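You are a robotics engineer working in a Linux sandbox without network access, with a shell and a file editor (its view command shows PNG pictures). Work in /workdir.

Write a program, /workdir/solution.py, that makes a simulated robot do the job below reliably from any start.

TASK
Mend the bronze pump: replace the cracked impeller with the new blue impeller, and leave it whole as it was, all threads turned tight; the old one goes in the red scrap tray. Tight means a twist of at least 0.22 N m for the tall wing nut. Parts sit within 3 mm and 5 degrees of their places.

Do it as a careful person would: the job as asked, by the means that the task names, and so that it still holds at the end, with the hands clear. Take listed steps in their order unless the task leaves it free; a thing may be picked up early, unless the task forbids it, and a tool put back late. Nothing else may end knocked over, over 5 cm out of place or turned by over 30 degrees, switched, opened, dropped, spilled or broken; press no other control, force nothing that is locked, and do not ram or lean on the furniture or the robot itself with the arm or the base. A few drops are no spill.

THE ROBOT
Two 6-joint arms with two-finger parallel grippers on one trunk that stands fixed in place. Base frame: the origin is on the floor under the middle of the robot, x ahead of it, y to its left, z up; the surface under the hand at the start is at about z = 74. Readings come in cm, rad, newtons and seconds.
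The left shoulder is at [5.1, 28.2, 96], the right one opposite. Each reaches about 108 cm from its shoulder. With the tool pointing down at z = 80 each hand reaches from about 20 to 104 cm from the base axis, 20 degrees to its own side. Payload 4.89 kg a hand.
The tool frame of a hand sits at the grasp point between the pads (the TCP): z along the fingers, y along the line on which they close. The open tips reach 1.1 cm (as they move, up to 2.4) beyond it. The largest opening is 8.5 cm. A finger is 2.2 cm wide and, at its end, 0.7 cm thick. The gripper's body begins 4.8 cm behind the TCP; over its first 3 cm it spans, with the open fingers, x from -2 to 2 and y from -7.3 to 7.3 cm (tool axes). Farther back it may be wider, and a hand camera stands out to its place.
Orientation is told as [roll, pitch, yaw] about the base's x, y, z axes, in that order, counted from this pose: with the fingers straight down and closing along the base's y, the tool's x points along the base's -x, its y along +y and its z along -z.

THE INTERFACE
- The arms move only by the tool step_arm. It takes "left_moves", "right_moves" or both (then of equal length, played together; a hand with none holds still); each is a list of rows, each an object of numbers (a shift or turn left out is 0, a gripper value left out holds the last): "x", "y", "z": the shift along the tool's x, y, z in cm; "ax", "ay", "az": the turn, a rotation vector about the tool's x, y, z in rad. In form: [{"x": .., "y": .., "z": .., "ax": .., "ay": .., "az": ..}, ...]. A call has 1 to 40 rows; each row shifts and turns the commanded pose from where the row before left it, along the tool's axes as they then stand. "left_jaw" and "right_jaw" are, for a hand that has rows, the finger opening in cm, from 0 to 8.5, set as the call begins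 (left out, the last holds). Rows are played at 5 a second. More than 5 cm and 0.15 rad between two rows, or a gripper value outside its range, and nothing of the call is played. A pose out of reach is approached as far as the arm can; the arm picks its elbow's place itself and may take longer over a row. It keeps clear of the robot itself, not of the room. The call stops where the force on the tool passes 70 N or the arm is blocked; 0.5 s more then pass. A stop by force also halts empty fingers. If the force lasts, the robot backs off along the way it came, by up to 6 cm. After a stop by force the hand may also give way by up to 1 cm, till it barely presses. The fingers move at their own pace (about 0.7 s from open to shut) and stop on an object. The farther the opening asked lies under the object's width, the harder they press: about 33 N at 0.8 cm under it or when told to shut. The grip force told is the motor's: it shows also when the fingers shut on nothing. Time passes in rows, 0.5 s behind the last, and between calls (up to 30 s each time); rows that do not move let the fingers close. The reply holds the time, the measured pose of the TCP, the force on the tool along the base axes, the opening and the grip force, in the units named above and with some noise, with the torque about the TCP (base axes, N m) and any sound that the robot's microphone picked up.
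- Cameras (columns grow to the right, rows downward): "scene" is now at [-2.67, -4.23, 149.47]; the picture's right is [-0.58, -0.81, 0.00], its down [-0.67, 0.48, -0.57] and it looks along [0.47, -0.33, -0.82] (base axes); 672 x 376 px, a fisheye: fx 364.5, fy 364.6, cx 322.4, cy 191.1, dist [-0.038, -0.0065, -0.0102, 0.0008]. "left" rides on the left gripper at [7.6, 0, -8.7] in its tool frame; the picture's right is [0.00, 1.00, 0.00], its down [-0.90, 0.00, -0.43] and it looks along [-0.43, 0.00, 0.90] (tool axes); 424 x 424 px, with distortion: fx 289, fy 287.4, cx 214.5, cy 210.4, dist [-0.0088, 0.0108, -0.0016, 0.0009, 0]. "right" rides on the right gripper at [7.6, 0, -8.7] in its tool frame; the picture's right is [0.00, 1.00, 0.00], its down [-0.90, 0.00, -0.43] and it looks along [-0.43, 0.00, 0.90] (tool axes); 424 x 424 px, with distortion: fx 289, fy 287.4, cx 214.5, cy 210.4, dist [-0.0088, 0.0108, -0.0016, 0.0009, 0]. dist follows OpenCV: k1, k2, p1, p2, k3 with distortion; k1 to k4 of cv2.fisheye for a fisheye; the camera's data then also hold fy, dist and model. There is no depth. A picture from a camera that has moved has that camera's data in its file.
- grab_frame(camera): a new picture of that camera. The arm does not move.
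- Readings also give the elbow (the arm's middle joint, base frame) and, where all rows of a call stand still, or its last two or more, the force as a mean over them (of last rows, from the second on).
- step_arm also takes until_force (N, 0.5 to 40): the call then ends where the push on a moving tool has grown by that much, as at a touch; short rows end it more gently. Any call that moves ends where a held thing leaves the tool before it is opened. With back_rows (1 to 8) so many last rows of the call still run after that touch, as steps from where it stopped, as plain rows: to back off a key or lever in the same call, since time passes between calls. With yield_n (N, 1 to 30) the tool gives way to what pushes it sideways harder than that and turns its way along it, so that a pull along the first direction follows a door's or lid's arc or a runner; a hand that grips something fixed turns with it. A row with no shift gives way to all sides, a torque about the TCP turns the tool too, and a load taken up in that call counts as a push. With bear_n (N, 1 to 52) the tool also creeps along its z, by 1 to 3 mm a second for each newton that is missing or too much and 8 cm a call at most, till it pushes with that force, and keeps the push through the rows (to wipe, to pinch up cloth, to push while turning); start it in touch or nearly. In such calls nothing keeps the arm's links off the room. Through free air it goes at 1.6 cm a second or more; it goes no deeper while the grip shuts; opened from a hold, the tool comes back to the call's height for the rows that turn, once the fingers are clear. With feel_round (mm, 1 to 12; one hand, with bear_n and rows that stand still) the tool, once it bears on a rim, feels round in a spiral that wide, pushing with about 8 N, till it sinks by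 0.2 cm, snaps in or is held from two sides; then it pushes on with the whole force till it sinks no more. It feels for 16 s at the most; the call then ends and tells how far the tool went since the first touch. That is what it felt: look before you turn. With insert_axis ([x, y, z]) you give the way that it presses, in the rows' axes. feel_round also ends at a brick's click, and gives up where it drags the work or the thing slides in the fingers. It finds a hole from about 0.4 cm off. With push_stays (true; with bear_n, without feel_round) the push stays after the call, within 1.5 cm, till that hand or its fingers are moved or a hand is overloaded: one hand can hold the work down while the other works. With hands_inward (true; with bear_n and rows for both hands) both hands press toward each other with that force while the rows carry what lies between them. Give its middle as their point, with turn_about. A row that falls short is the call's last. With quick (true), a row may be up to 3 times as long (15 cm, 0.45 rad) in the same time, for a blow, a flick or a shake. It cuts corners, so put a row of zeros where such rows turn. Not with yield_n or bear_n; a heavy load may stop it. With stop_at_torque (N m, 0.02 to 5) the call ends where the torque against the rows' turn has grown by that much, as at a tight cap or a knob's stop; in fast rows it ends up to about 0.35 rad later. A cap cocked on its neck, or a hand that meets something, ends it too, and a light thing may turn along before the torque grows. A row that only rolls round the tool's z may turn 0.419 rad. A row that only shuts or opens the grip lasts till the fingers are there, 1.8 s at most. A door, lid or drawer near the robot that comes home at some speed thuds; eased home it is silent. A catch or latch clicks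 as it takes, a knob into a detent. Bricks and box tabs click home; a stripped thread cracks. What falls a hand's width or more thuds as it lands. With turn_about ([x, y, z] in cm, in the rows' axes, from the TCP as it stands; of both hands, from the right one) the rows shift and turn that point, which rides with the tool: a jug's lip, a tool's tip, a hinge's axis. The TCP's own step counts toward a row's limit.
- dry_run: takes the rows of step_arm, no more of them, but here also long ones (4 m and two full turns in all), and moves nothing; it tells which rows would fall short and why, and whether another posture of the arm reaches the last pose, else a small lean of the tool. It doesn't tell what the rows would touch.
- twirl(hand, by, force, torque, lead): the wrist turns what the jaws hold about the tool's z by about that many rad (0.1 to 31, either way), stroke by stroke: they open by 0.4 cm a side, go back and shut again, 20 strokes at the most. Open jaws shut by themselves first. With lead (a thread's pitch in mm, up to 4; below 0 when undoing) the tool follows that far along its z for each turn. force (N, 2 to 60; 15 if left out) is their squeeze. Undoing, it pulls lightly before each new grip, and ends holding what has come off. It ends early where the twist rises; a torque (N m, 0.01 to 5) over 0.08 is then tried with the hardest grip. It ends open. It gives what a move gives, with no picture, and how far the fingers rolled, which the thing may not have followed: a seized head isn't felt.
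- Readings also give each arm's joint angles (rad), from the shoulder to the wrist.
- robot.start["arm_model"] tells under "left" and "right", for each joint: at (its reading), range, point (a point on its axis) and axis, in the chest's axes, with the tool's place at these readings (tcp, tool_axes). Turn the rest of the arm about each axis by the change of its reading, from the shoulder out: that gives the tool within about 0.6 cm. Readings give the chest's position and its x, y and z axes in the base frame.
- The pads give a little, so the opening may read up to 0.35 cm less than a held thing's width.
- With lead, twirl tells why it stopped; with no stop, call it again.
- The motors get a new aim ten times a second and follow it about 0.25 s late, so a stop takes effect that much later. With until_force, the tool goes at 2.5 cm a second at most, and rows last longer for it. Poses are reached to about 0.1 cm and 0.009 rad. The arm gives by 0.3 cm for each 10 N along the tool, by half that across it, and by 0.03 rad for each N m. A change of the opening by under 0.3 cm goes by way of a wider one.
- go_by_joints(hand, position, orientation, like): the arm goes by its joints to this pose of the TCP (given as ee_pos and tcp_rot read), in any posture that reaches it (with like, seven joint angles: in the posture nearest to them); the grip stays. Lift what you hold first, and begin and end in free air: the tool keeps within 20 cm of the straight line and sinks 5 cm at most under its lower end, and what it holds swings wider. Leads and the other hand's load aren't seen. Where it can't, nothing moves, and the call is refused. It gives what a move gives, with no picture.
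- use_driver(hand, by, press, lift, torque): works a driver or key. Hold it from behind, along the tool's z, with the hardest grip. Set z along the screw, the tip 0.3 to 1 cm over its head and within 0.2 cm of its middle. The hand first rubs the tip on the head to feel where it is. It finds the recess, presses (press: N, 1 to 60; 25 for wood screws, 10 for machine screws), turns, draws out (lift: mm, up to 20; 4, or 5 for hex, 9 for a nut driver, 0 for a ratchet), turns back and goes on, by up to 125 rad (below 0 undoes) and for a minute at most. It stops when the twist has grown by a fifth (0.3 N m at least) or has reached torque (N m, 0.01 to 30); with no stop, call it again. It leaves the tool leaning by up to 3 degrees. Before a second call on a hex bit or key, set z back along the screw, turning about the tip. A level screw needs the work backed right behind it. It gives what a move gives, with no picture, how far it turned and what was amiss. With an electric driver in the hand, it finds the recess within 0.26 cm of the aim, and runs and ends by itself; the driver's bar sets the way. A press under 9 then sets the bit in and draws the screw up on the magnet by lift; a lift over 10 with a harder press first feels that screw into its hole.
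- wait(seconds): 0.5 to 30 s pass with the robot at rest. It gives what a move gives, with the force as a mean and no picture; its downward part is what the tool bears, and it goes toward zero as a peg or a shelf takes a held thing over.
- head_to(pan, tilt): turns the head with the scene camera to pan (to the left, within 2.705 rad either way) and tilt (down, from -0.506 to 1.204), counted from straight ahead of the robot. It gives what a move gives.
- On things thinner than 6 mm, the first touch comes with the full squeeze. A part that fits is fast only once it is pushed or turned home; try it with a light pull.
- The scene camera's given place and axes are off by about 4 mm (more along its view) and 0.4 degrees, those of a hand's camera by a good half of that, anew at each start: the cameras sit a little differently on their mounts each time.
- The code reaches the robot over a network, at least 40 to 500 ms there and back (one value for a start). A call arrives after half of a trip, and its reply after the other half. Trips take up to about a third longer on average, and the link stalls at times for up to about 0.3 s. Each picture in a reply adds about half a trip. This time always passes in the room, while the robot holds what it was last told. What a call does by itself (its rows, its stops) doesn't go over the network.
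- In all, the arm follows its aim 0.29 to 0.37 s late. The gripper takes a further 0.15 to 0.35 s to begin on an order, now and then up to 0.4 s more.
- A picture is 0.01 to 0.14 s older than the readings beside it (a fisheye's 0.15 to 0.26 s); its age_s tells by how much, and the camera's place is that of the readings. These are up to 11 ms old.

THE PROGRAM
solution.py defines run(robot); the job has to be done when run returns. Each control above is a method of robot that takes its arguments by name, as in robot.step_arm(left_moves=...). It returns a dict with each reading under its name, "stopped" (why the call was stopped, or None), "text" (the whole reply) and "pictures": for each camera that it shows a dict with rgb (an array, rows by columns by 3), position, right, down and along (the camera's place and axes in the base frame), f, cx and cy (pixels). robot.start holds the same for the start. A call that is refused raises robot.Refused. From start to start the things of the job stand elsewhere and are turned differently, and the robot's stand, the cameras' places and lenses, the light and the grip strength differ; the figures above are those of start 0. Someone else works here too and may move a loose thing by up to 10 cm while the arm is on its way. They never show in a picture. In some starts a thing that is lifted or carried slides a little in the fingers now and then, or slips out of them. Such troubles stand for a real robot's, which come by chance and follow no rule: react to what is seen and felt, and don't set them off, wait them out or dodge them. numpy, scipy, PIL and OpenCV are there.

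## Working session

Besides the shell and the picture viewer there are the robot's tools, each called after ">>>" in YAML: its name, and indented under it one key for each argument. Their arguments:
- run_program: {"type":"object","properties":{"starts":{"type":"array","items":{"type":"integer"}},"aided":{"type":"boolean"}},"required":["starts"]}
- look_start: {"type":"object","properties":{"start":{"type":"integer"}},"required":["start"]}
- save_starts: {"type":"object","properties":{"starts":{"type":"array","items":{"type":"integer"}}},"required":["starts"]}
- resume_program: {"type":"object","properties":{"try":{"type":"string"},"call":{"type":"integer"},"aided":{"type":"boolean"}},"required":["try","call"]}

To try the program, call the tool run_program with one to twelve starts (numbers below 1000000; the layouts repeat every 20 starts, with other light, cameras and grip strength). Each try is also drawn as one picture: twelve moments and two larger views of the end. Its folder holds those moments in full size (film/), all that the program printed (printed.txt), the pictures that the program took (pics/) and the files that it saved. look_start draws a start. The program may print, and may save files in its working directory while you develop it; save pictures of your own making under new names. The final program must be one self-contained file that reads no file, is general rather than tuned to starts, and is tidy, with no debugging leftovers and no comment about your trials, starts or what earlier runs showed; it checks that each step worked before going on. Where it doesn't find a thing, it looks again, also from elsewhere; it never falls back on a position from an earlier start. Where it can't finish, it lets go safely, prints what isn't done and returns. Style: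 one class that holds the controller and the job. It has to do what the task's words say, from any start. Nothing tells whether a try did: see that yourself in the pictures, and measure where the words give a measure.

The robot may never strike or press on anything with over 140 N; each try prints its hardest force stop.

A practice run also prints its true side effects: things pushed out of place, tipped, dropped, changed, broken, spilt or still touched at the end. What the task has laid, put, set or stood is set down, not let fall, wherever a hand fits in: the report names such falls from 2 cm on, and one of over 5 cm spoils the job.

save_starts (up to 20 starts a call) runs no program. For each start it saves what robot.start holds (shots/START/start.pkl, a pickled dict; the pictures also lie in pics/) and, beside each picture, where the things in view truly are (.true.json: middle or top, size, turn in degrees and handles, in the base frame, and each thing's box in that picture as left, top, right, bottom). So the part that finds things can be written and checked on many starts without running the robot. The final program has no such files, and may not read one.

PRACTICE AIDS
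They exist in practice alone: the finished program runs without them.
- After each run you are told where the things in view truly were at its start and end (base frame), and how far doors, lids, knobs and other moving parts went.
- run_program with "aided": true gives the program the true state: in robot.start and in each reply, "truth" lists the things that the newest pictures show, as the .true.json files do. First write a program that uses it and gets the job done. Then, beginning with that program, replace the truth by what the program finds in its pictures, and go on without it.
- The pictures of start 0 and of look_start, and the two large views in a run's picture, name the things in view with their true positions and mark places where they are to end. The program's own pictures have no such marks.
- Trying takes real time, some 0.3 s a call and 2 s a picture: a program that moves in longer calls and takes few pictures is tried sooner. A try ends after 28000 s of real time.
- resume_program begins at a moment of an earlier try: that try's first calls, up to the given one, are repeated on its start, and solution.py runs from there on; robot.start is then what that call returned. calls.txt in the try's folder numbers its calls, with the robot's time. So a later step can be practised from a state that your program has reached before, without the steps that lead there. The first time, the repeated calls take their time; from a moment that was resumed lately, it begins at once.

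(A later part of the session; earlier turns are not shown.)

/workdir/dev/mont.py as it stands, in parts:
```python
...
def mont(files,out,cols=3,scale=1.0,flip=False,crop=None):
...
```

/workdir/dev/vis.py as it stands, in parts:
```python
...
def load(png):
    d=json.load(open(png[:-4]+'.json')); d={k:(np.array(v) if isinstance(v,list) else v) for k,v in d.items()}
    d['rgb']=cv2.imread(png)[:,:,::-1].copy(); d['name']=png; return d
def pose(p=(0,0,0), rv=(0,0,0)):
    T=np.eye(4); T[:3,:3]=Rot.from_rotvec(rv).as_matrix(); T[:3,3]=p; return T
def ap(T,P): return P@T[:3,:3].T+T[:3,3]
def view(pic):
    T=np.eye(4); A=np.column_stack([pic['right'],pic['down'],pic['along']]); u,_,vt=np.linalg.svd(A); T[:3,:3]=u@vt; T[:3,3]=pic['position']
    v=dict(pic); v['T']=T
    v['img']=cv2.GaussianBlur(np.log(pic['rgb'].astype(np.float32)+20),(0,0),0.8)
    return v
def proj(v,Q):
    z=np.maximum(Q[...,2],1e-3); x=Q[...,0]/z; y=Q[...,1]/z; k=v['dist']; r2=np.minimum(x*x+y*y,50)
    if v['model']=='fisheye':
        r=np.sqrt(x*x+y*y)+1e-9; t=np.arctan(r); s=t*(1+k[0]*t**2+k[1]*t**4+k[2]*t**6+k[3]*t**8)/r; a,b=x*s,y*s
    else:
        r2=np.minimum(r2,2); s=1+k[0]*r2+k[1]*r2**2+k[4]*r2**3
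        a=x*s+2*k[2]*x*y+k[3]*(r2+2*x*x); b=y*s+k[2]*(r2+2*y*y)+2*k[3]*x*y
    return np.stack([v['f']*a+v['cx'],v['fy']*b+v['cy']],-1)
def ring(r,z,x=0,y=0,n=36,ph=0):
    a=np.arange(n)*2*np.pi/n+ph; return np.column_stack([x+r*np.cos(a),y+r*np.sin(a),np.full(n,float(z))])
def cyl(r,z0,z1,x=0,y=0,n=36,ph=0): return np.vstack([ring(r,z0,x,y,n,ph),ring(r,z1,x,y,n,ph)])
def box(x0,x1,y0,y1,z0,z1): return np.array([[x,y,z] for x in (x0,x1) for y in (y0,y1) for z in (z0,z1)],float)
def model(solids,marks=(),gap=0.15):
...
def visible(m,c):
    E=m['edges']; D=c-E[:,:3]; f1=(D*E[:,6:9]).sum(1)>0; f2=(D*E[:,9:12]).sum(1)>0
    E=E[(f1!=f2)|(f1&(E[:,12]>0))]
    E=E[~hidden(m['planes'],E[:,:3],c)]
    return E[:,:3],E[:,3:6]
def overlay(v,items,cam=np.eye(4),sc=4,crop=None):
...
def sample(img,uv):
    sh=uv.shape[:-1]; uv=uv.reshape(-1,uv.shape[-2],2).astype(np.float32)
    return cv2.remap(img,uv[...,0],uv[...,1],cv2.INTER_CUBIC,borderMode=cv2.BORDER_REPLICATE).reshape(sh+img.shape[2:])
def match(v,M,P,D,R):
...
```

```bash
cd /workdir && cat dev/fit1.py && cat dev/mont.py && cat shots/0/pics/000_scene.true.json | head -c 3000
```

```text
import sys; sys.path.insert(0,'dev')
from vis import *
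from mont import mont
def diamond(z0,z1,R=3.6,r=1.0): return np.vstack([cyl(R,z0,z1,n=72),cyl(r,z0,z1,4.6),cyl(r,z0,z1,-4.6)])
def alongy(P,z): return P[:,[0,2,1]]+[0,0,z]
up=(0,0,1)
def pump_s(): return [box(-7.5,7.5,-6,6,0,0.8),cyl(2.6,0.8,3.6),diamond(3.6,6.6),alongy(cyl(0.95,-6,6),5.2),alongy(cyl(1.15,5.2,6),5.2),alongy(cyl(1.15,-6,-5.2),5.2),cyl(.3,6.6,8.1,4.6,n=16),cyl(.3,6.6,8.1,-4.6,n=16)]
def cover_s(): return [diamond(0,0.5),cyl(1.65,0.5,1.8)]
def nut_s():
    w=np.array([[.5,.9],[1.25,1.25],[1.8,2.0],[1.75,2.8],[1.05,2.9],[.5,1.7]]); W=np.array([[x,y,z] for x,z in w for y in (-.17,.17)])
    return [cyl(.8,0,.3,n=24),cyl(.6,.3,1.7,n=24),W,W*[-1,1,1]]
P0=pose((61.7,4,74),(0,0,-np.pi/2))
closed=model(pump_s()+[s+[0,0,6.6] for s in cover_s()]+[s+[x,0,7.1] for s in nut_s() for x in (4.6,-4.6)])
opened=model(pump_s(),[(ring(2.85,6.6,n=72),up)])
cv=model([s+[0,0,6.6] for s in cover_s()][:1])
V=[(view(load(f'runs/002_start0/pics/{n}_left.png')),closed) for n in ('020','022','025','027','030')]+[(view(load(f'runs/008_start0/pics/{n}_left.png')),opened) for n in ('197','199','202','204')]
x=np.zeros(6)
for R in (6,4,3,2,2):
    obs=[]
    for v,m in V:
        M=np.linalg.inv(v['T']@pose(x[:3],x[3:]))@P0; P,D=visible(m,np.linalg.inv(M)[:3,3])
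        k=((np.abs(P[:,2]-(7.1 if m is closed else 6.6))<0.01)&(np.hypot(P[:,0],P[:,1])>3.5))|(P[:,2]<0.01); P,D=P[k],D[k]
        ok,q,n,w=match(v,M,P,D,R); obs.append((v,P[ok],q[ok],n[ok],w[ok]))
    f=lambda x: np.concatenate([((proj(v,ap(np.linalg.inv(v['T']@pose(x[:3],x[3:]))@P0,P))-q)*n).sum(1)*w for v,P,q,n,w in obs])
    r=least_squares(f,x,loss='cauchy',f_scale=R/4); x=r.x; print(x.round(4),np.median(np.abs(r.fun)))
np.save('dev/cam0.npy',x)
C=pose(x[:3],x[3:])
mont([overlay(V[i][0],[(V[i][1],P0)],C,3,130) for i in (1,2,4,8)],'pics/m1.png',2)
import sys,cv2,numpy as np
def mont(files,out,cols=3,scale=1.0,flip=False,crop=None):
    ims=[]
    for f in files:
        im=cv2.imread(f) if isinstance(f,str) else f
        if crop: im=im[crop[1]:crop[3],crop[0]:crop[2]]
        if flip: im=im[::-1,::-1]
        im=cv2.resize(im,None,fx=scale,fy=scale,interpolation=cv2.INTER_CUBIC)
        if isinstance(f,str): cv2.putText(im,f.split('/')[-1],(3,14),0,0.45,(0,255,0),1)
        ims.append(im)
    h=max(i.shape[0] for i in ims); w=max(i.shape[1] for i in ims)
    ims=[cv2.copyMakeBorder(i,0,h-i.shape[0],0,w-i.shape[1],0) for i in ims]
    while len(ims)%cols: ims.append(np.zeros_like(ims[0]))
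    cv2.imwrite(out,np.vstack([np.hstack(ims[i:i+cols]) for i in range(0,len(ims),cols)]))
if __name__=='__main__':
    mont(sys.argv[5:],sys.argv[1],int(sys.argv[2]),float(sys.argv[3]),sys.argv[4]=='f')
{"time_s": 0.0, "things": [{"name": "blue impeller", "centre": [57.2, -11.4, 75.8], "size": [5.4, 4.9, 3.6], "yaw": 144.0, "tilt": 0, "foot_top_z": [74.0, 77.6], "box": [205, 175, 224, 197]}, {"name": "brass cover", "centre": [61.7, 4.0, 81.5], "size": [11.2, 7.2, 1.8], "yaw": -90.0, "tilt": 0, "foot_top_z": [80.6, 82.4], "box": [133, 179, 170, 203]}, {"name": "tall wing nut", "centre": [61.7, 8.6, 82.5], "size": [3.6, 1.6, 2.9], "yaw": -90.0, "tilt": 0, "foot_top_z": [81.1, 84.0], "box": [127, 190, 139, 201]}, {"name": "tall wing nut", "centre": [61.7, -0.6, 82.5], "size": [3.6, 1.6, 2.9], "yaw": -90.0, "tilt": 0, "foot_top_z": [81.1, 84.0], "box": [157, 171, 170, 184]}, {"name": "red scrap tray", "top": [62.7, -23.5, 74.4], "size": [10.4, 12.4], "yaw": -90.0}, {"name": "blue towel", "centre": [62.7, -42.8, 75.5], "corners": [[50.4, -45.2, 74.1], [63.6, -52.2, 74.3], [68.9, -36.3, 74.1], [64.5, -36.0, 74.2]], "top_z": 79.1, "own_corners": [[64.5, -36.0, 74.2], [67.7, -43.8, 74.1], [61.1, -51.6, 74.1], [50.4, -45.2, 74.1]], "lies_open": 0.27, "box": [274, 103, 337, 148]}, {"name": "leaflet", "centre": [83.6, 9.0, 87.3], "size": [42.0, 19.3, 26.5], "yaw": -92.0, "tilt": 0, "foot_top_z": [74.0, 100.5], "box": [29, 50, 201, 222]}, {"name": "bronze pump body", "centre": [61.7, 4.0, 78.0], "size": [15.0, 12.0, 8.1], "yaw": -90.0, "tilt": 0, "foot_top_z": [74.0, 82.1], "box": [132, 176, 191, 236]}, {"name": "red scrap tray", "centre": [62.7, -23.5, 75.6], "size": [11.0, 13.0, 3.2], "yaw": -90.0, "tilt": 0, "foot_top_z": [74.0, 77.2], "box": [217, 127, 273, 178]}, {"name": "red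 wiper", "centre": [69.0, -65.8, 75.5], "corners": [[63.2, -56.5, 74.1], [68.3, -73.5, 76.3], [77.3, -73.4, 74.1], [73.2, -59.4, 74.1]], "top_z": 78.6, "own_corners": [[63.2, -56.5, 74.1], [63.8, -65.7, 74.1], [75.8, -70.0, 74.1], [70.8, -59.1, 74.3]], "lies_open": 0.27, "box": [329, 65, 373, 107]}]}
```

```bash
cd /workdir && python3 dev/mont.py pics/m1.png 3 1.4 n runs/002_start0/pics/020_left.png runs/002_start0/pics/025_left.png runs/002_start0/pics/030_left.png runs/002_start0/pics/035_left.png runs/002_start0/pics/037_left.png runs/002_start0/pics/040_left.png; ls runs/007_start0/pics runs/008_start0/pics runs/009_start0/pics | tr '\n' ' '; cat runs/002_start0/pics/020_left.json
```

```text
runs/007_start0/pics: 130_left.json 130_left.png 134_left.json 134_left.png 138_left.json 138_left.png 141_left.json 141_left.png 144_left.json 144_left.png 148_left.json 148_left.png 150_left.json 150_left.png 152_left.json 152_left.png 154_left.json 154_left.png 158_left.json 158_left.png 163_left.json 163_left.png 166_left.json 166_left.png 168_left.json 168_left.png 170_left.json 170_left.png 172_left.json 172_left.png 174_left.json 174_left.png  runs/008_start0/pics: 176_left.json 176_left.png 180_left.json 180_left.png 182_left.json 182_left.png 188_left.json 188_left.png 191_left.json 191_left.png 195_left.json 195_left.png 197_left.json 197_left.png 199_left.json 199_left.png 202_left.json 202_left.png 204_left.json 204_left.png 209_left.json 209_left.png 211_left.json 211_left.png 213_left.json 213_left.png 217_left.json 217_left.png 219_left.json 219_left.png 222_left.json 222_left.png 225_left.json 225_left.png  runs/009_start0/pics: 226_left.json 226_left.png 230_left.json 230_left.png 233_left.json 233_left.png 236_left.json 236_left.png 238_left.json 238_left.png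 242_left.json 242_left.png 244_left.json 244_left.png 246_left.json 246_left.png 249_left.json 249_left.png 253_left.json 253_left.png 255_left.json 255_left.png 261_left.json 261_left.png 263_left.json 263_left.png 266_left.json 266_left.png 270_left.json 270_left.png 272_left.json 272_left.png 277_left.json 277_left.png 280_left.json 280_left.png 282_left.json 282_left.png {"position": [54.16, 4.05, 106.78], "right": [-0.0027, 1.0, -0.0012], "down": [0.9005, 0.003, 0.4347], "along": [0.4347, 0.0001, -0.9005], "f": 289.0, "cx": 214.5, "cy": 210.4, "fy": 287.4, "dist": [-0.0088, 0.0108, -0.0016, 0.0009, 0], "model": "radial", "age_s": 0.032}
```

View /workdir/pics/m1.png

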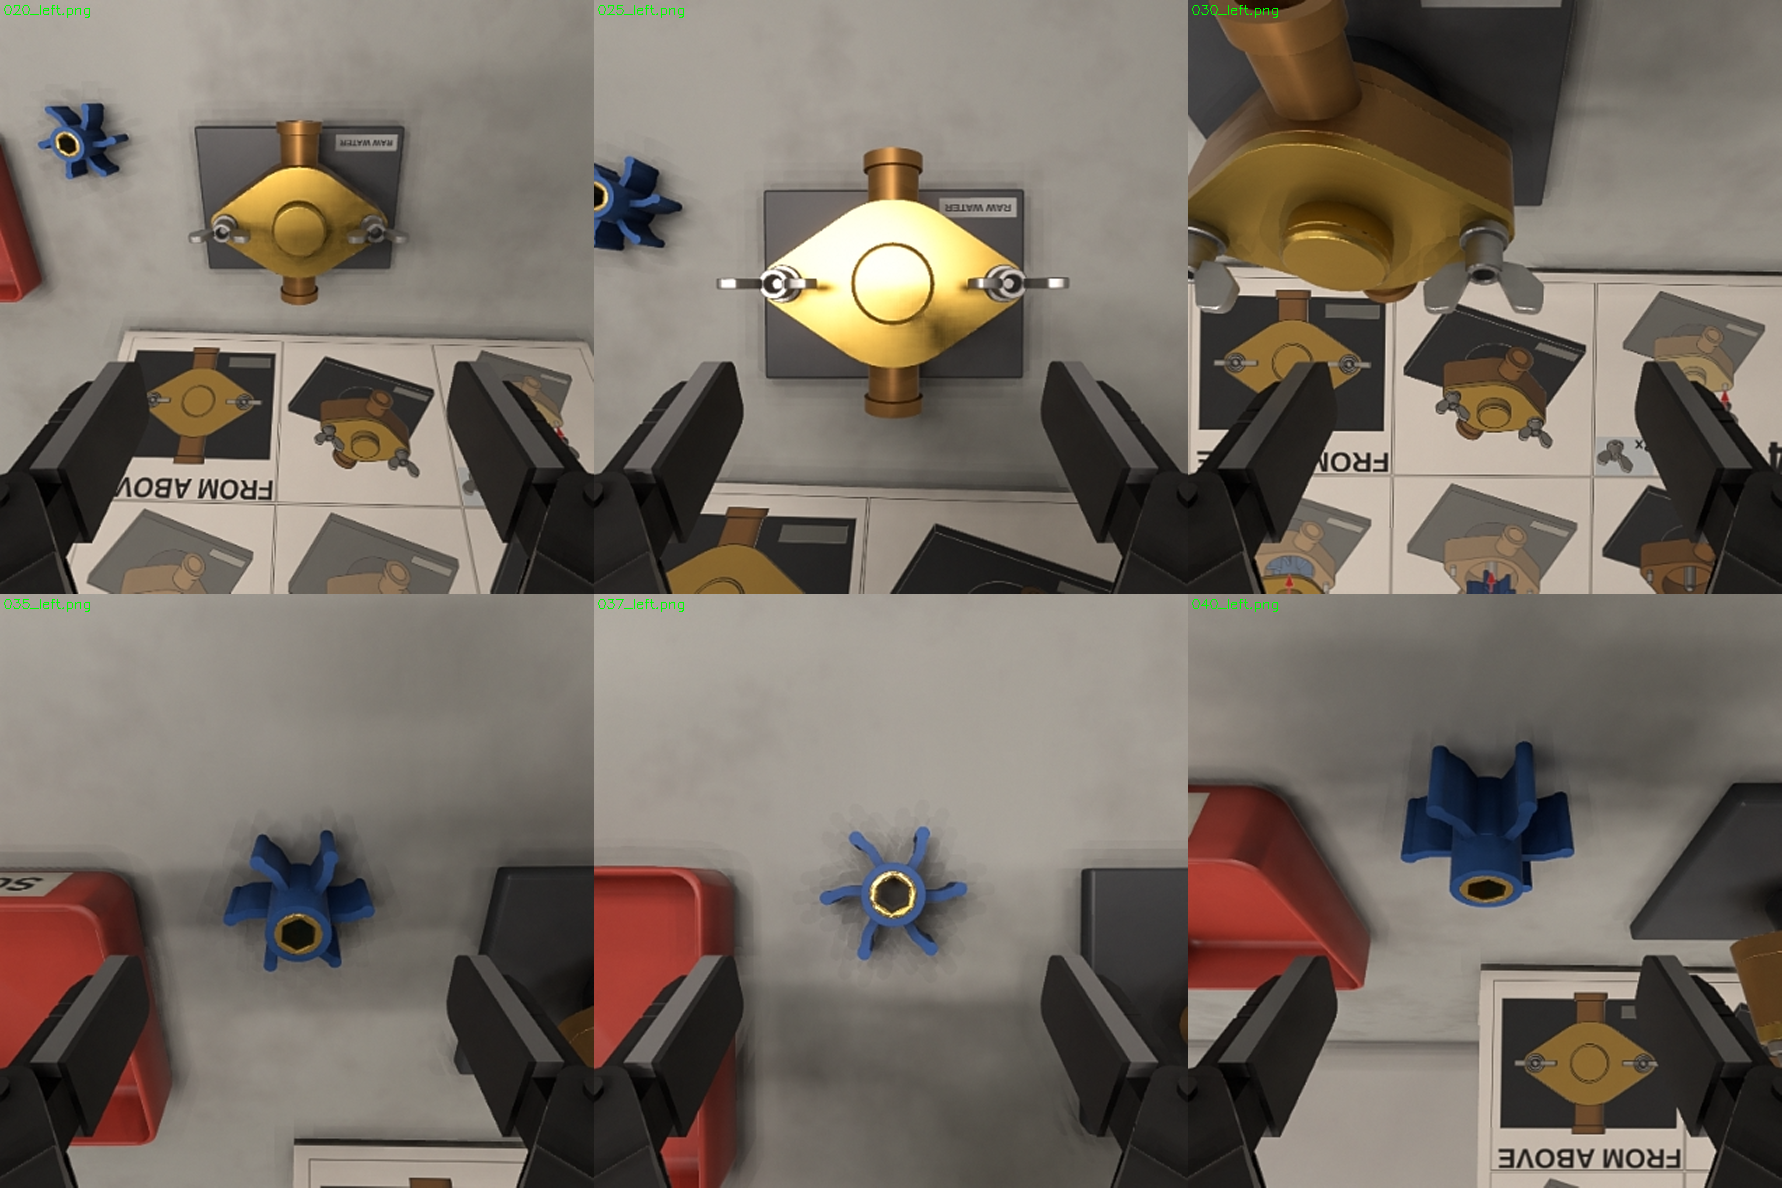

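```bash
cd /workdir && python3 dev/mont.py pics/m1.png 4 1.1 n runs/007_start0/pics/{134,138,141,144,150,152,154,158,163,166,168,172}_left.png; python3 dev/mont.py pics/m2.png 4 1.1 n runs/008_start0/pics/{176,180,182,188,191,197,199,202,204,211,213,219}_left.png
```

```text
(no output)
```

View /workdir/pics/m1.png

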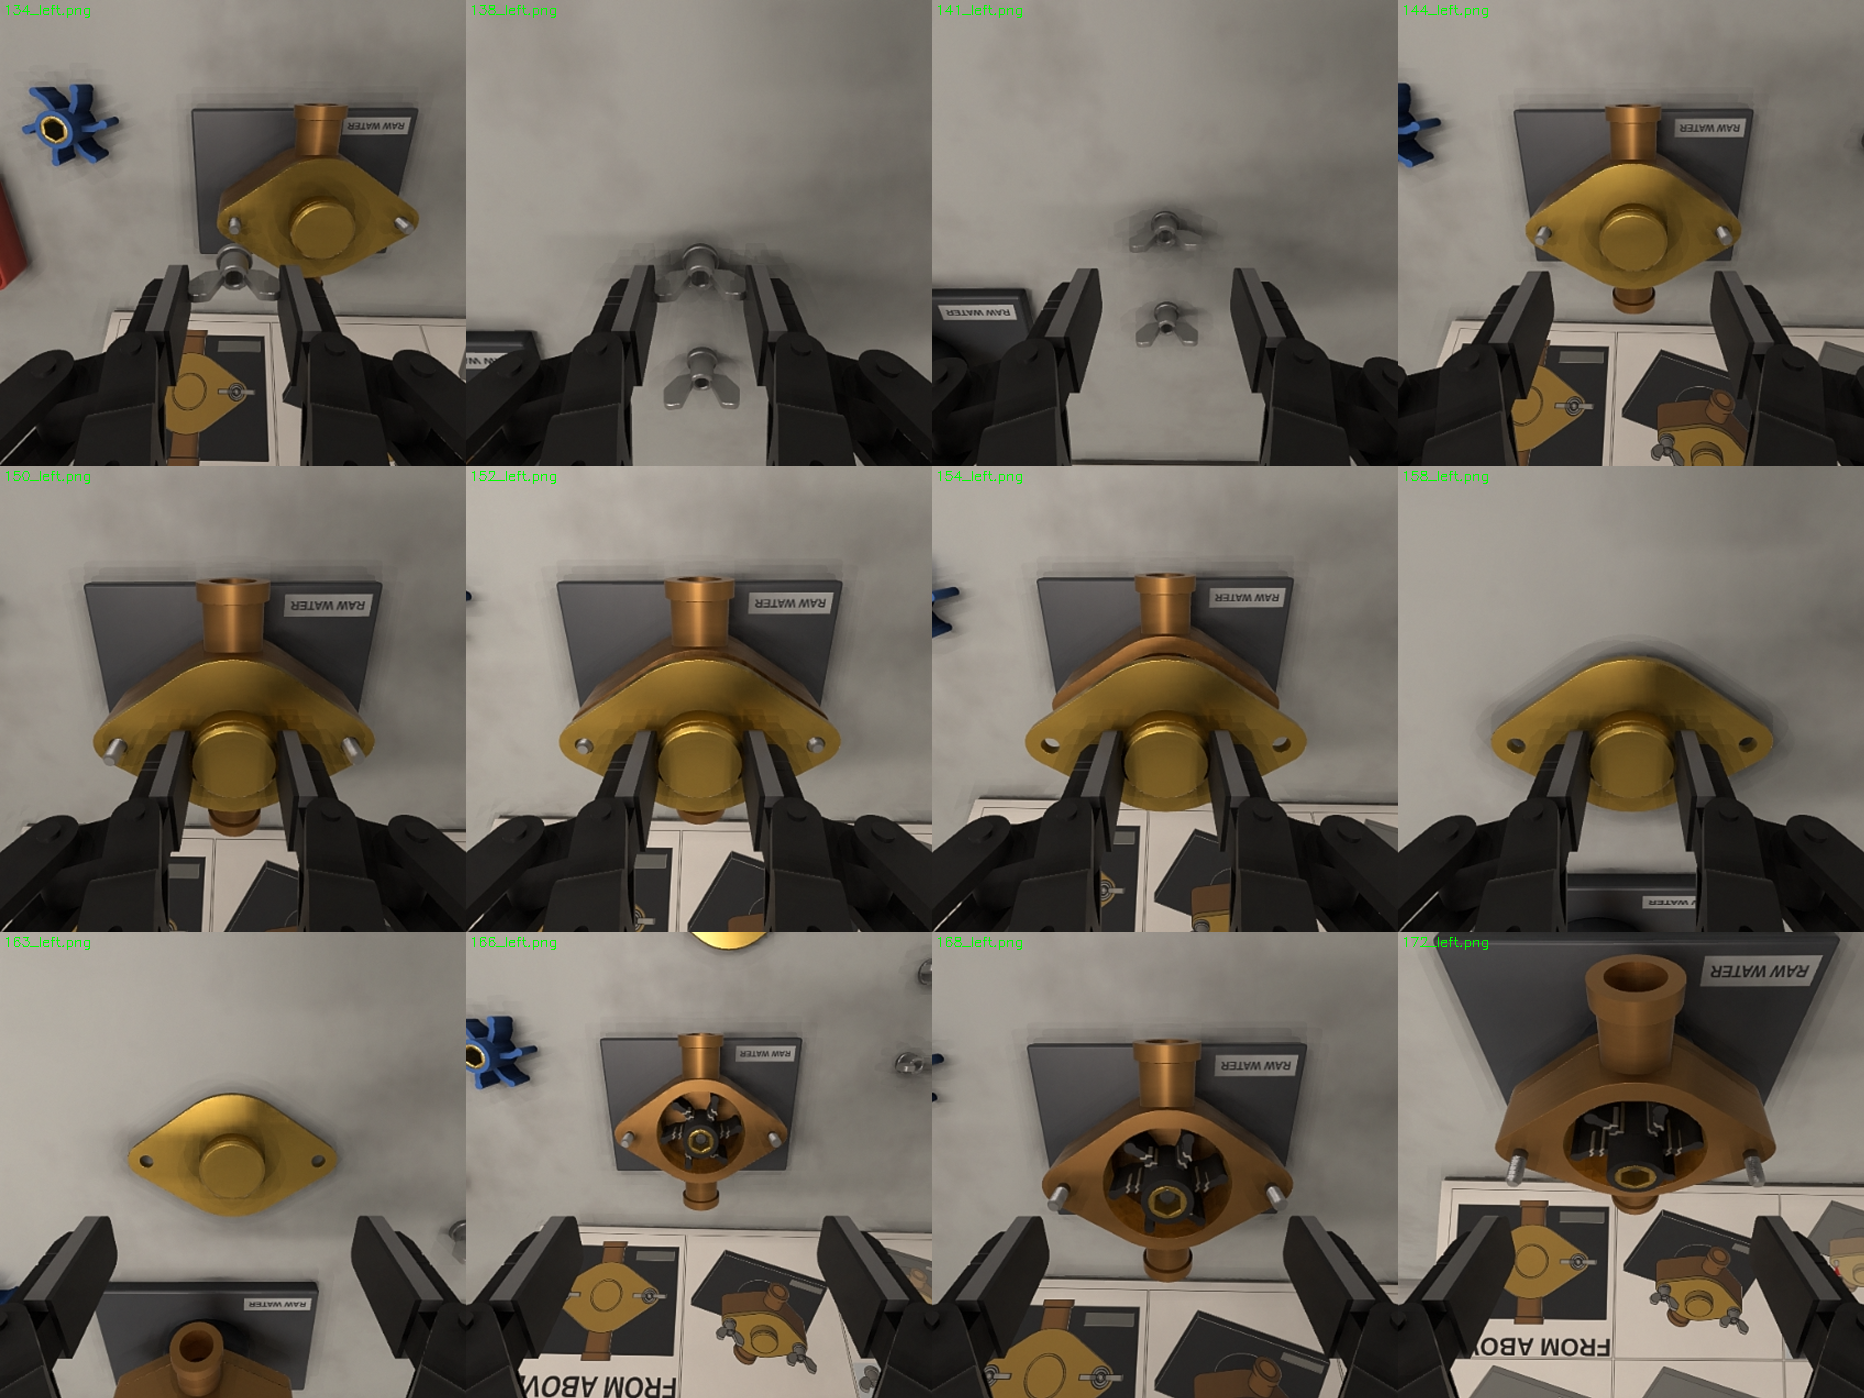

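View /workdir/pics/m2.png

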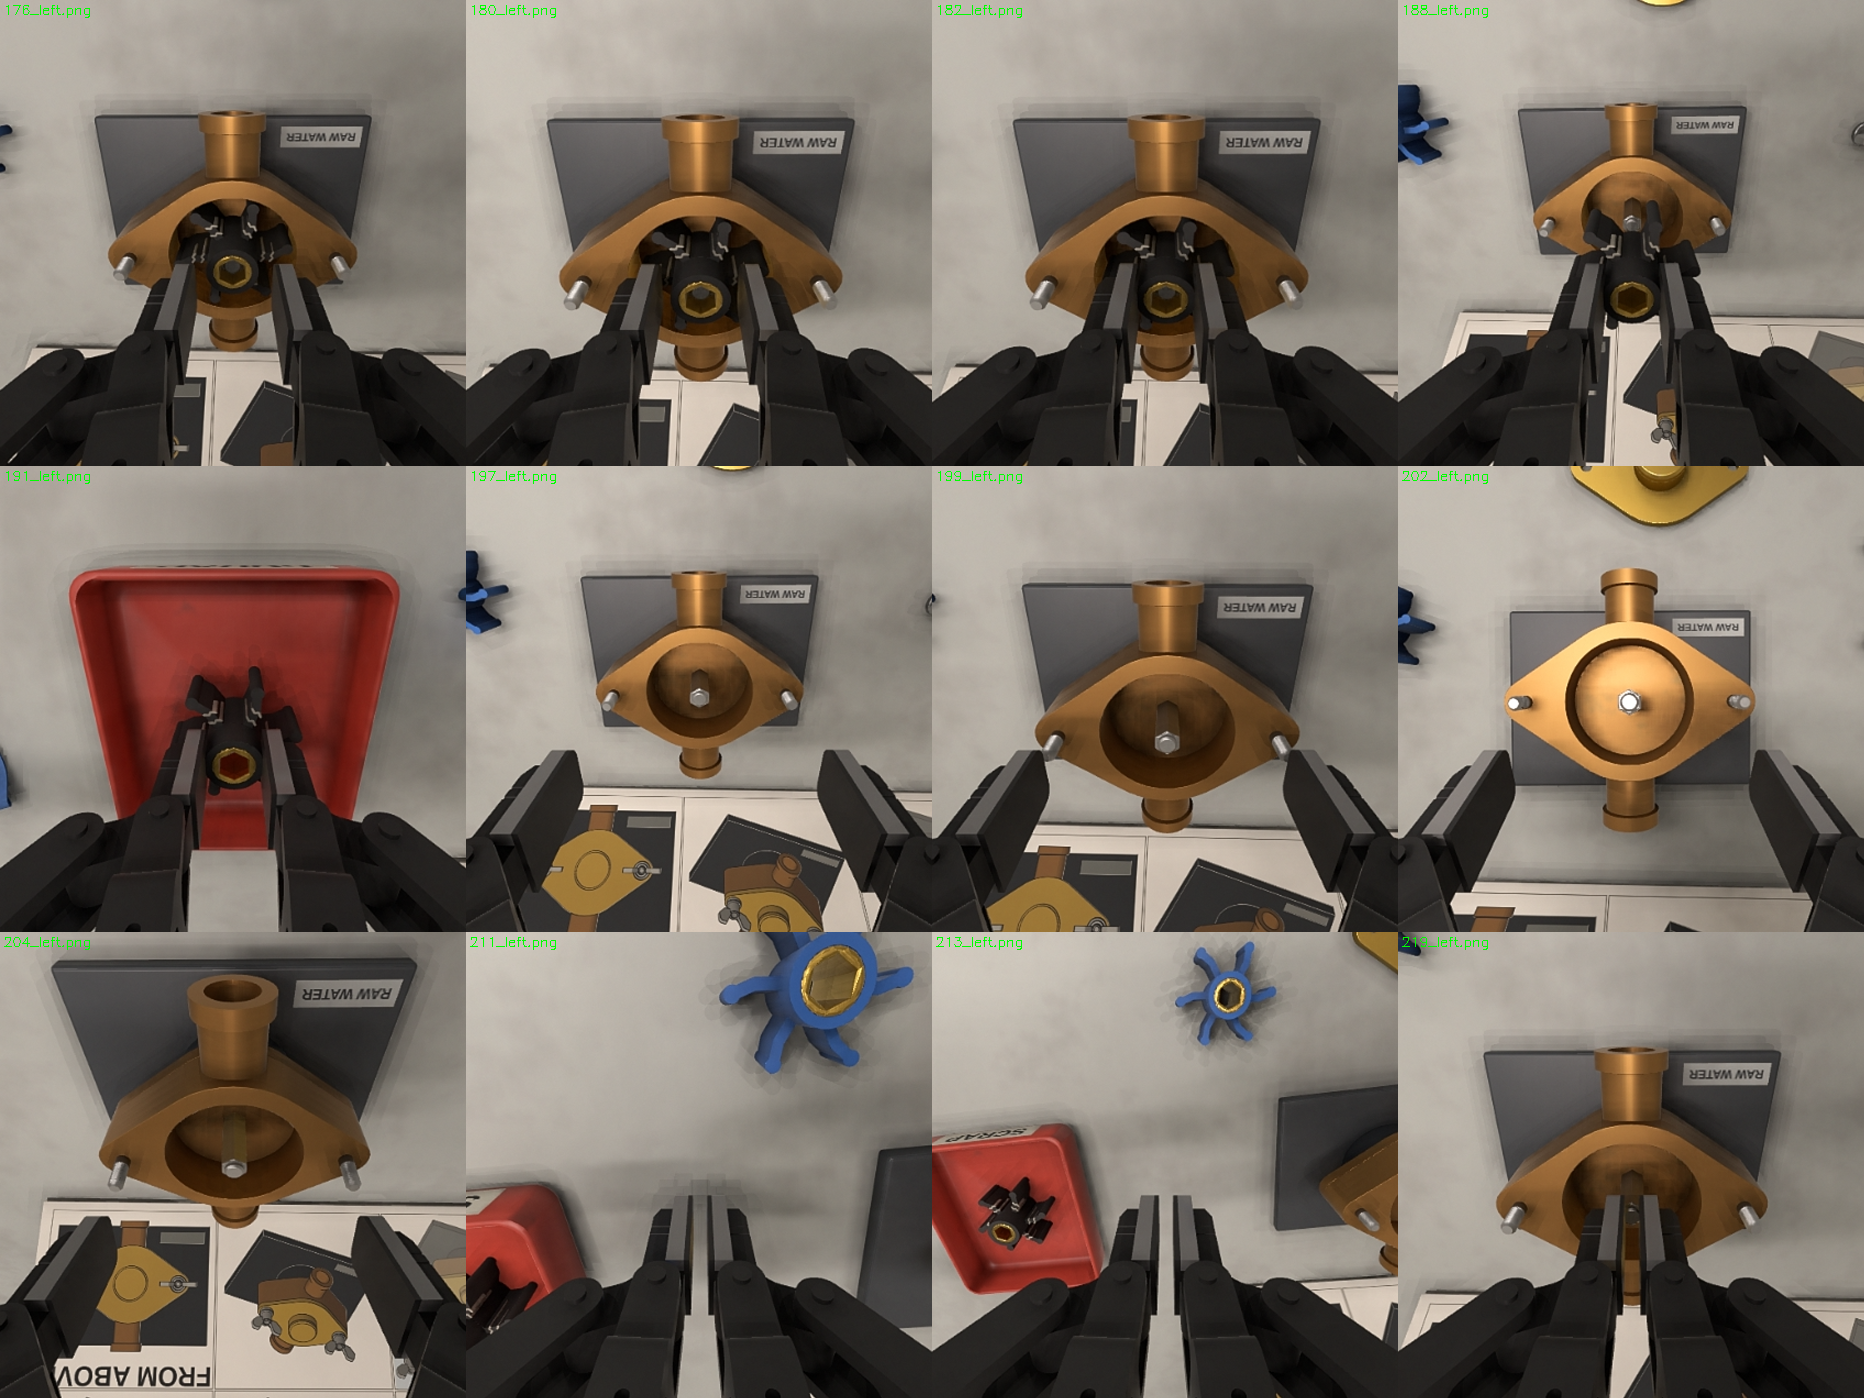

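```bash
cd /workdir && cat > dev/fit2.py <<'EOF'
import sys; sys.path.insert(0,'dev')
from vis import *
from mont import mont
from scipy.spatial import cKDTree
x0=np.load('dev/cam0.npy')
def fit(make,par,items,Rs=(5,4,3,2,2),cam=True,x=x0,sel=None):
    """make(par)->dict name->model ; items: (view,name,pose)"""
    names=list(par); p=np.array([par[n] for n in names],float); x=x.copy()
    for R in Rs:
        M0=make(dict(zip(names,p))); Ms=[make(dict(zip(names,p+0.01*np.eye(len(p))[i]))) for i in range(len(p))]
        obs=[]
        for v,nm,T in items:
            M=np.linalg.inv(v['T']@pose(x[:3],x[3:]))@T; P,D=visible(M0[nm],np.linalg.inv(M)[:3,3])
            ok,q,n,w=match(v,M,P,D,R)
            ok&=(q[:,1]<v.get('maxrow',255))
            P,D,q,n,w=P[ok],D[ok],q[ok],n[ok],w[ok]
            J=[]
            for Mi in Ms:
                E=Mi[nm]['edges']; d,j=cKDTree(E[:,:3]).query(P,k=4)
                dd=E[j,:3]-P[:,None]; t=E[j,3:6]; dd-=(dd*t).sum(2,keepdims=True)*t
                cost=np.linalg.norm(dd,axis=2)+(1-np.abs((t*D[:,None]).sum(2)))*5
                b=cost.argmin(1); dd=dd[np.arange(len(P)),b]; dd[np.linalg.norm(dd,axis=1)>0.03]=0; J.append(dd/0.01)
            obs.append((v,T,P,np.array(J),q,n,w))
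        def f(u):
            c=x+u[:6]*cam
            return np.concatenate([((proj(v,ap(np.linalg.inv(v['T']@pose(c[:3],c[3:]))@T,P+np.tensordot(u[6:],J,1)))-q)*n).sum(1)*w for v,T,P,J,q,n,w in obs]+[u*2])
        r=least_squares(f,np.zeros(6+len(p)),loss='cauchy',f_scale=R/4); x=x+r.x[:6]*cam; p=p+r.x[6:]
        print(R,x.round(3),'med',np.median(np.abs(r.fun)).round(3))
    par=dict(zip(names,p.round(3).tolist())); print(par); return par,x
def diamond(z0,z1,R=3.6,r=1.0,s=4.6): return np.vstack([cyl(R,z0,z1,n=72),cyl(r,z0,z1,s),cyl(r,z0,z1,-s)])
def alongy(P,z): return P[:,[0,2,1]]+[0,0,z]
up=(0,0,1)
def nut_s(p):
    w=np.array([[p['n%dx'%i],p['n%dz'%i]] for i in range(6)]); W=np.array([[x,y,z] for x,z in w for y in (-p['nt'],p['nt'])])
    return [cyl(.8,0,p['fl'],n=24),cyl(p['hr'],p['fl'],p['hh'],n=24),W,W*[-1,1,1]]
def make(p):
    pump=[box(-p['px'],p['px'],-p['py'],p['py'],0,p['pz']),cyl(p['ped'],p['pz'],p['b0']),diamond(p['b0'],6.6,p['R'],p['r']),alongy(cyl(p['pr'],-6,6),p['pa']),alongy(cyl(p['cr'],p['c0'],p['c1']),p['pa']),alongy(cyl(p['cr'],-p['c1'],-p['c0']),p['pa']),cyl(p['sr'],6.6,p['st'],4.6,n=16),cyl(p['sr'],6.6,p['st'],-4.6,n=16)]
    cover=[diamond(0,0.5,p['R'],p['r']),cyl(p['kr'],0.5,p['kh'])]
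    return dict(closed=model(pump+[s+[0,0,6.6] for s in cover]+[s+[x,0,7.1] for s in nut_s(p) for x in (4.6,-4.6)],[(ring(p['nb'],7.1+p['hh'],x,n=16),up) for x in (4.6,-4.6)]),
        covered=model(pump+[s+[0,0,6.6] for s in cover]),
        opened=model(pump,[(ring(p['bore'],6.6,n=72),up)]))
if __name__=='__main__':
    par=dict(px=7.5,py=5.5,pz=0.8,ped=2.9,b0=3.6,R=3.6,r=1.0,pr=1.15,pa=5.1,cr=1.35,c0=5.2,c1=6.0,sr=0.3,st=8.1,kr=1.65,kh=1.8,bore=2.85,nt=0.17,fl=0.3,hr=0.6,hh=1.65,nb=0.3)
    for i,(a,b) in enumerate([[.5,.9],[1.25,1.25],[1.8,2.0],[1.75,2.8],[1.05,2.9],[.5,1.7]]): par['n%dx'%i]=a; par['n%dz'%i]=b
    P0=pose((61.7,4,74),(0,0,-np.pi/2))
    I=[(view(load(f'runs/002_start0/pics/{n}_left.png')),'closed',P0) for n in ('020','022','025','027','030')]+[(view(load(f'runs/008_start0/pics/{n}_left.png')),'opened',P0) for n in ('197','199','202','204')]+[(view(load(f'runs/007_start0/pics/{n}_left.png')),'covered',P0) for n in ('144',)]
    par,x=fit(make,par,I)
    M=make(par); C=pose(x[:3],x[3:]); np.save('dev/cam0b.npy',x)
    mont([overlay(I[i][0],[(M[I[i][1]],P0)],C,3,150) for i in (1,4,6,8)],'pics/m1.png',2)
EOF
time python3 dev/fit2.py
```

```text
5 [ 0.118 -0.065  0.805 -0.003 -0.001  0.001] med 0.343
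4 [ 0.116 -0.066  0.807 -0.003 -0.001  0.001] med 0.317
3 [ 0.114 -0.062  0.809 -0.003 -0.001  0.001] med 0.309
2 [ 0.114 -0.062  0.809 -0.003 -0.001  0.001] med 0.295
2 [ 0.114 -0.062  0.81  -0.003 -0.001  0.001] med 0.292
{'px': 7.511, 'py': 5.508, 'pz': 0.838, 'ped': 2.908, 'b0': 3.424, 'R': 3.595, 'r': 1.002, 'pr': 1.2, 'pa': 5.033, 'cr': 1.393, 'c0': 5.366, 'c1': 6.006, 'sr': 0.287, 'st': 7.995, 'kr': 1.644, 'kh': 1.678, 'bore': 2.865, 'nt': 0.182, 'fl': 0.326, 'hr': 0.6, 'hh': 1.567, 'nb': 0.346, 'n0x': 0.631, 'n0z': 1.189, 'n1x': 1.19, 'n1z': 1.326, 'n2x': 1.778, 'n2z': 2.043, 'n3x': 1.692, 'n3z': 2.804, 'n4x': 0.92, 'n4z': 2.814, 'n5x': 0.436, 'n5z': 1.662}
real	1m27.688s
user	1m30.606s
sys	0m0.430s
```

View /workdir/pics/m1.png

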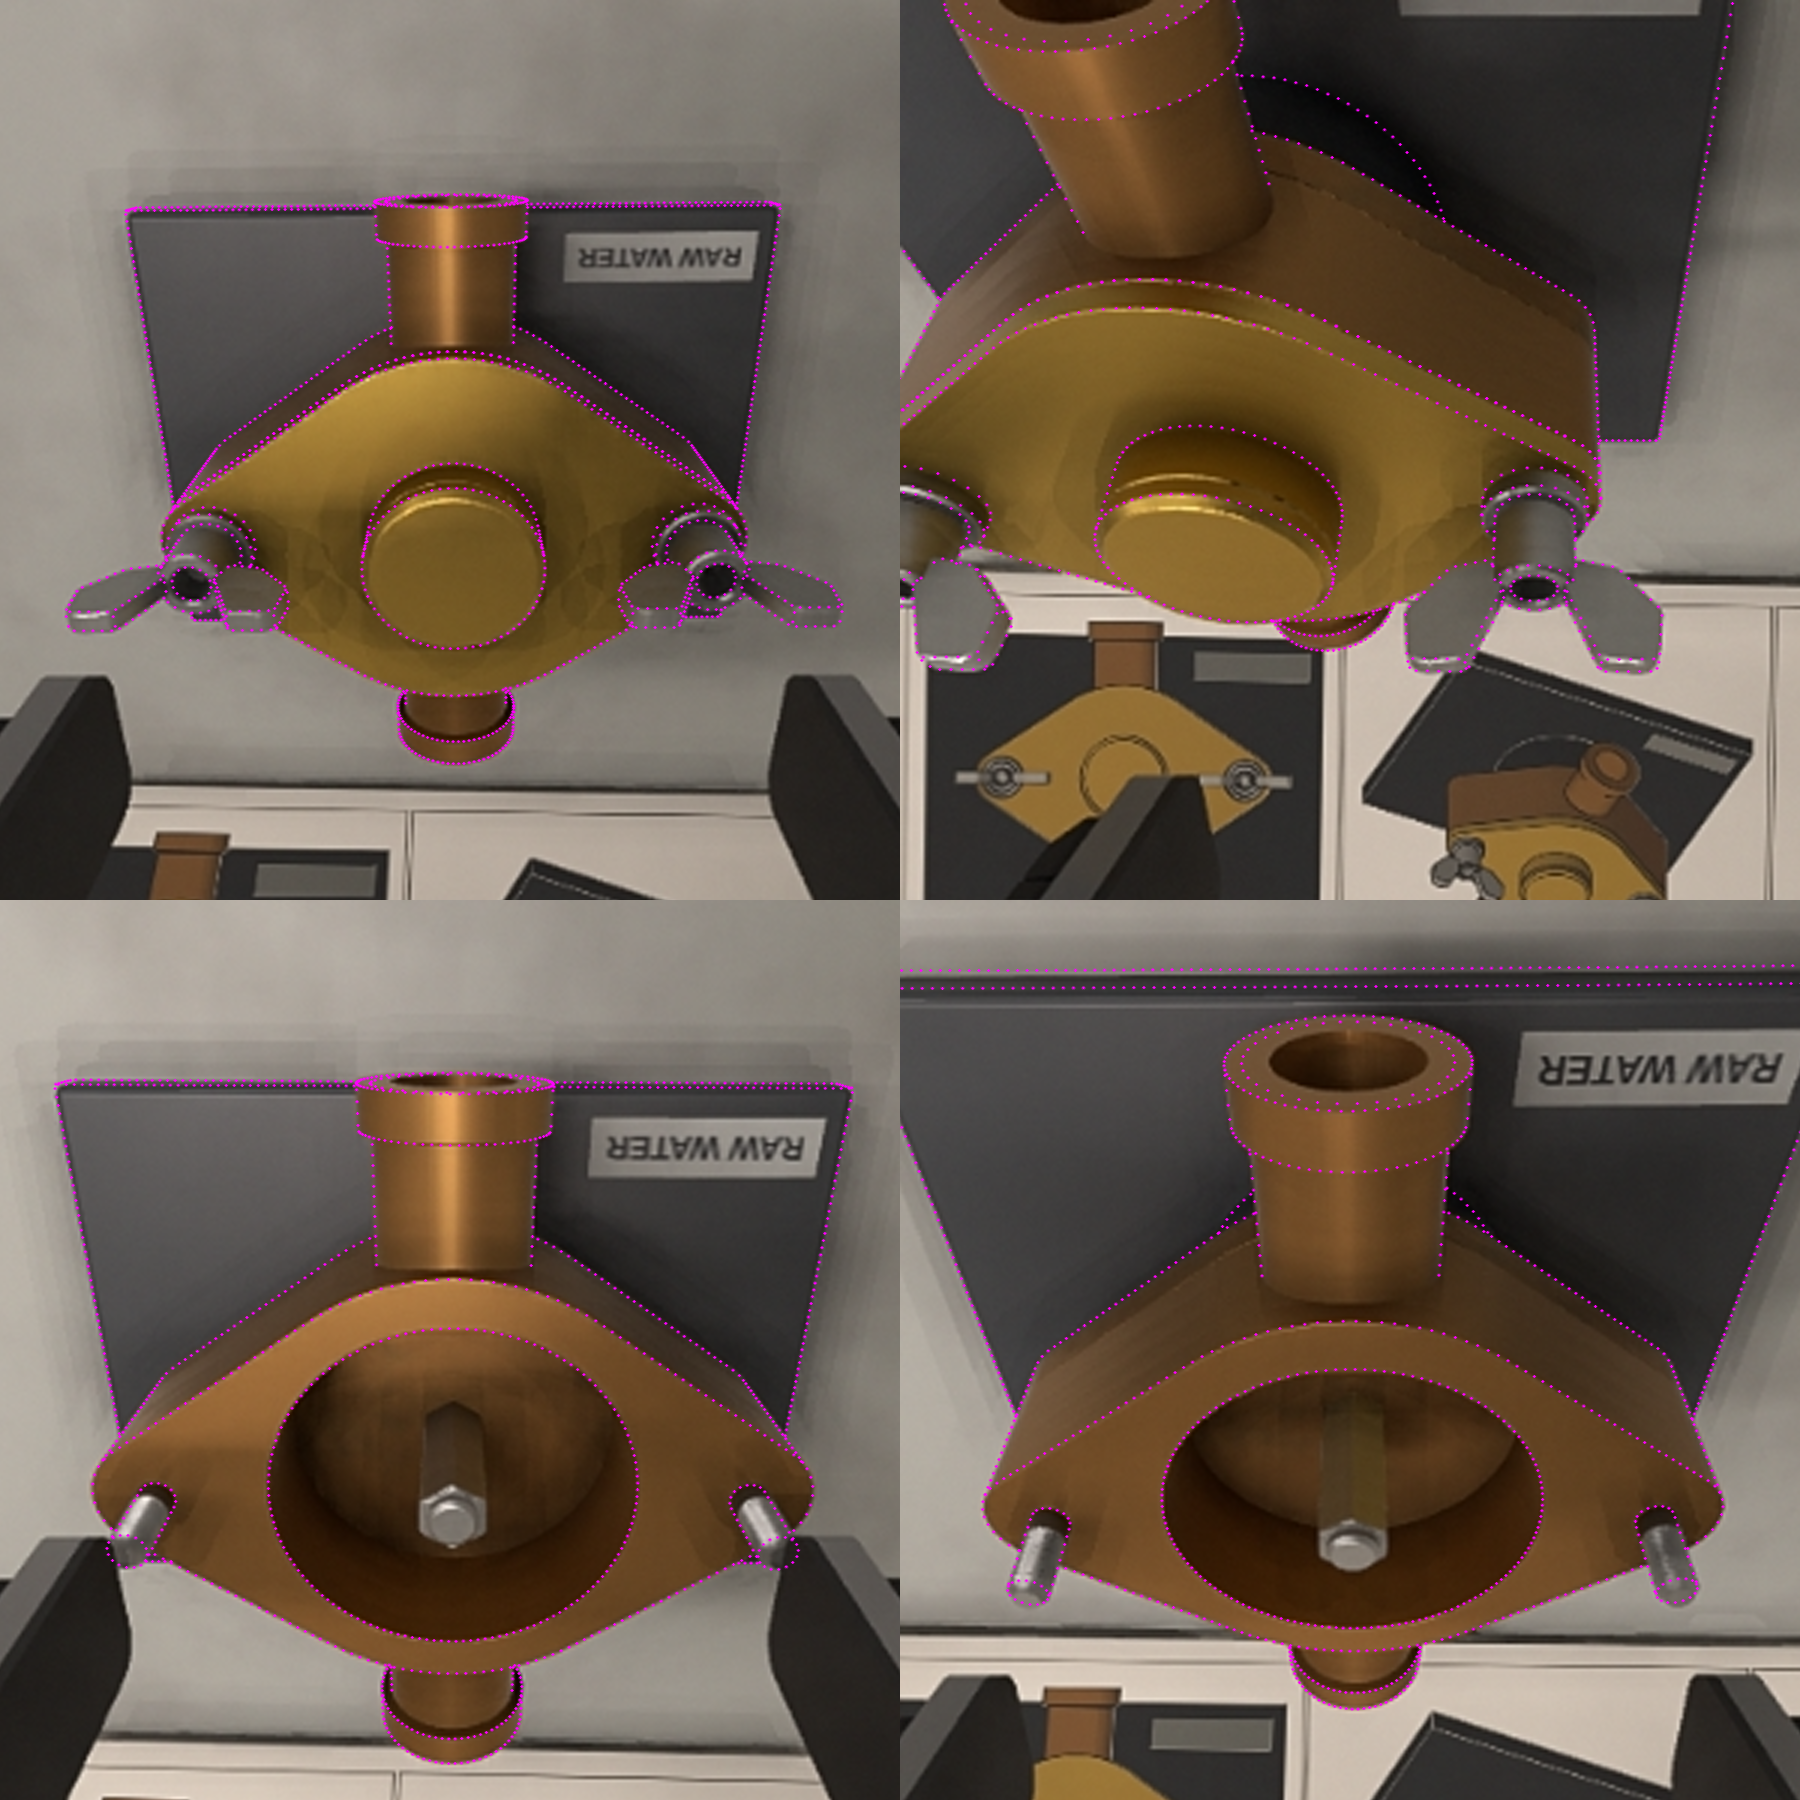

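```bash
cd /workdir && cat > dev/rect.py <<'EOF'
import sys; sys.path.insert(0,'dev')
from vis import *
from mont import mont
x=np.load('dev/cam0b.npy'); C=pose(x[:3],x[3:])
def rect(png,T,half,ppc,step=0.5):
    v=view(load(png)); n=int(2*half*ppc); g=(np.arange(n)+.5)/ppc-half
    P=np.stack(np.broadcast_arrays(g[None,:],-g[:,None],0*g[:,None]),-1)
    uv=proj(v,ap(np.linalg.inv(v['T']@C)@T,P)); im=sample(v['rgb'],uv)[:,:,::-1].copy()
    for k in np.arange(-np.floor(half),half,step):
        i=int((k+half)*ppc); c=(0,255,0) if abs(k%1)<1e-6 else (0,160,160)
        im[::6,i]=c; im[i,::6]=c
    return im
if __name__=='__main__':
    a=np.radians(144)
    mont([rect('runs/002_start0/pics/037_left.png',pose((57.2,-11.4,76.2),(0,0,a)),3,150),rect('runs/002_start0/pics/037_left.png',pose((57.2,-11.4,77.6),(0,0,a)),3,150),
      rect('runs/008_start0/pics/202_left.png',pose((61.7,4,81),(0,0,-np.pi/2)),3,150), cv2.resize(cv2.imread('runs/002_start0/pics/040_left.png')[90:240,140:290],None,fx=6,fy=6,interpolation=cv2.INTER_CUBIC)],'pics/m1.png',2)
EOF
python3 dev/rect.py
```

```text
(no output)
```

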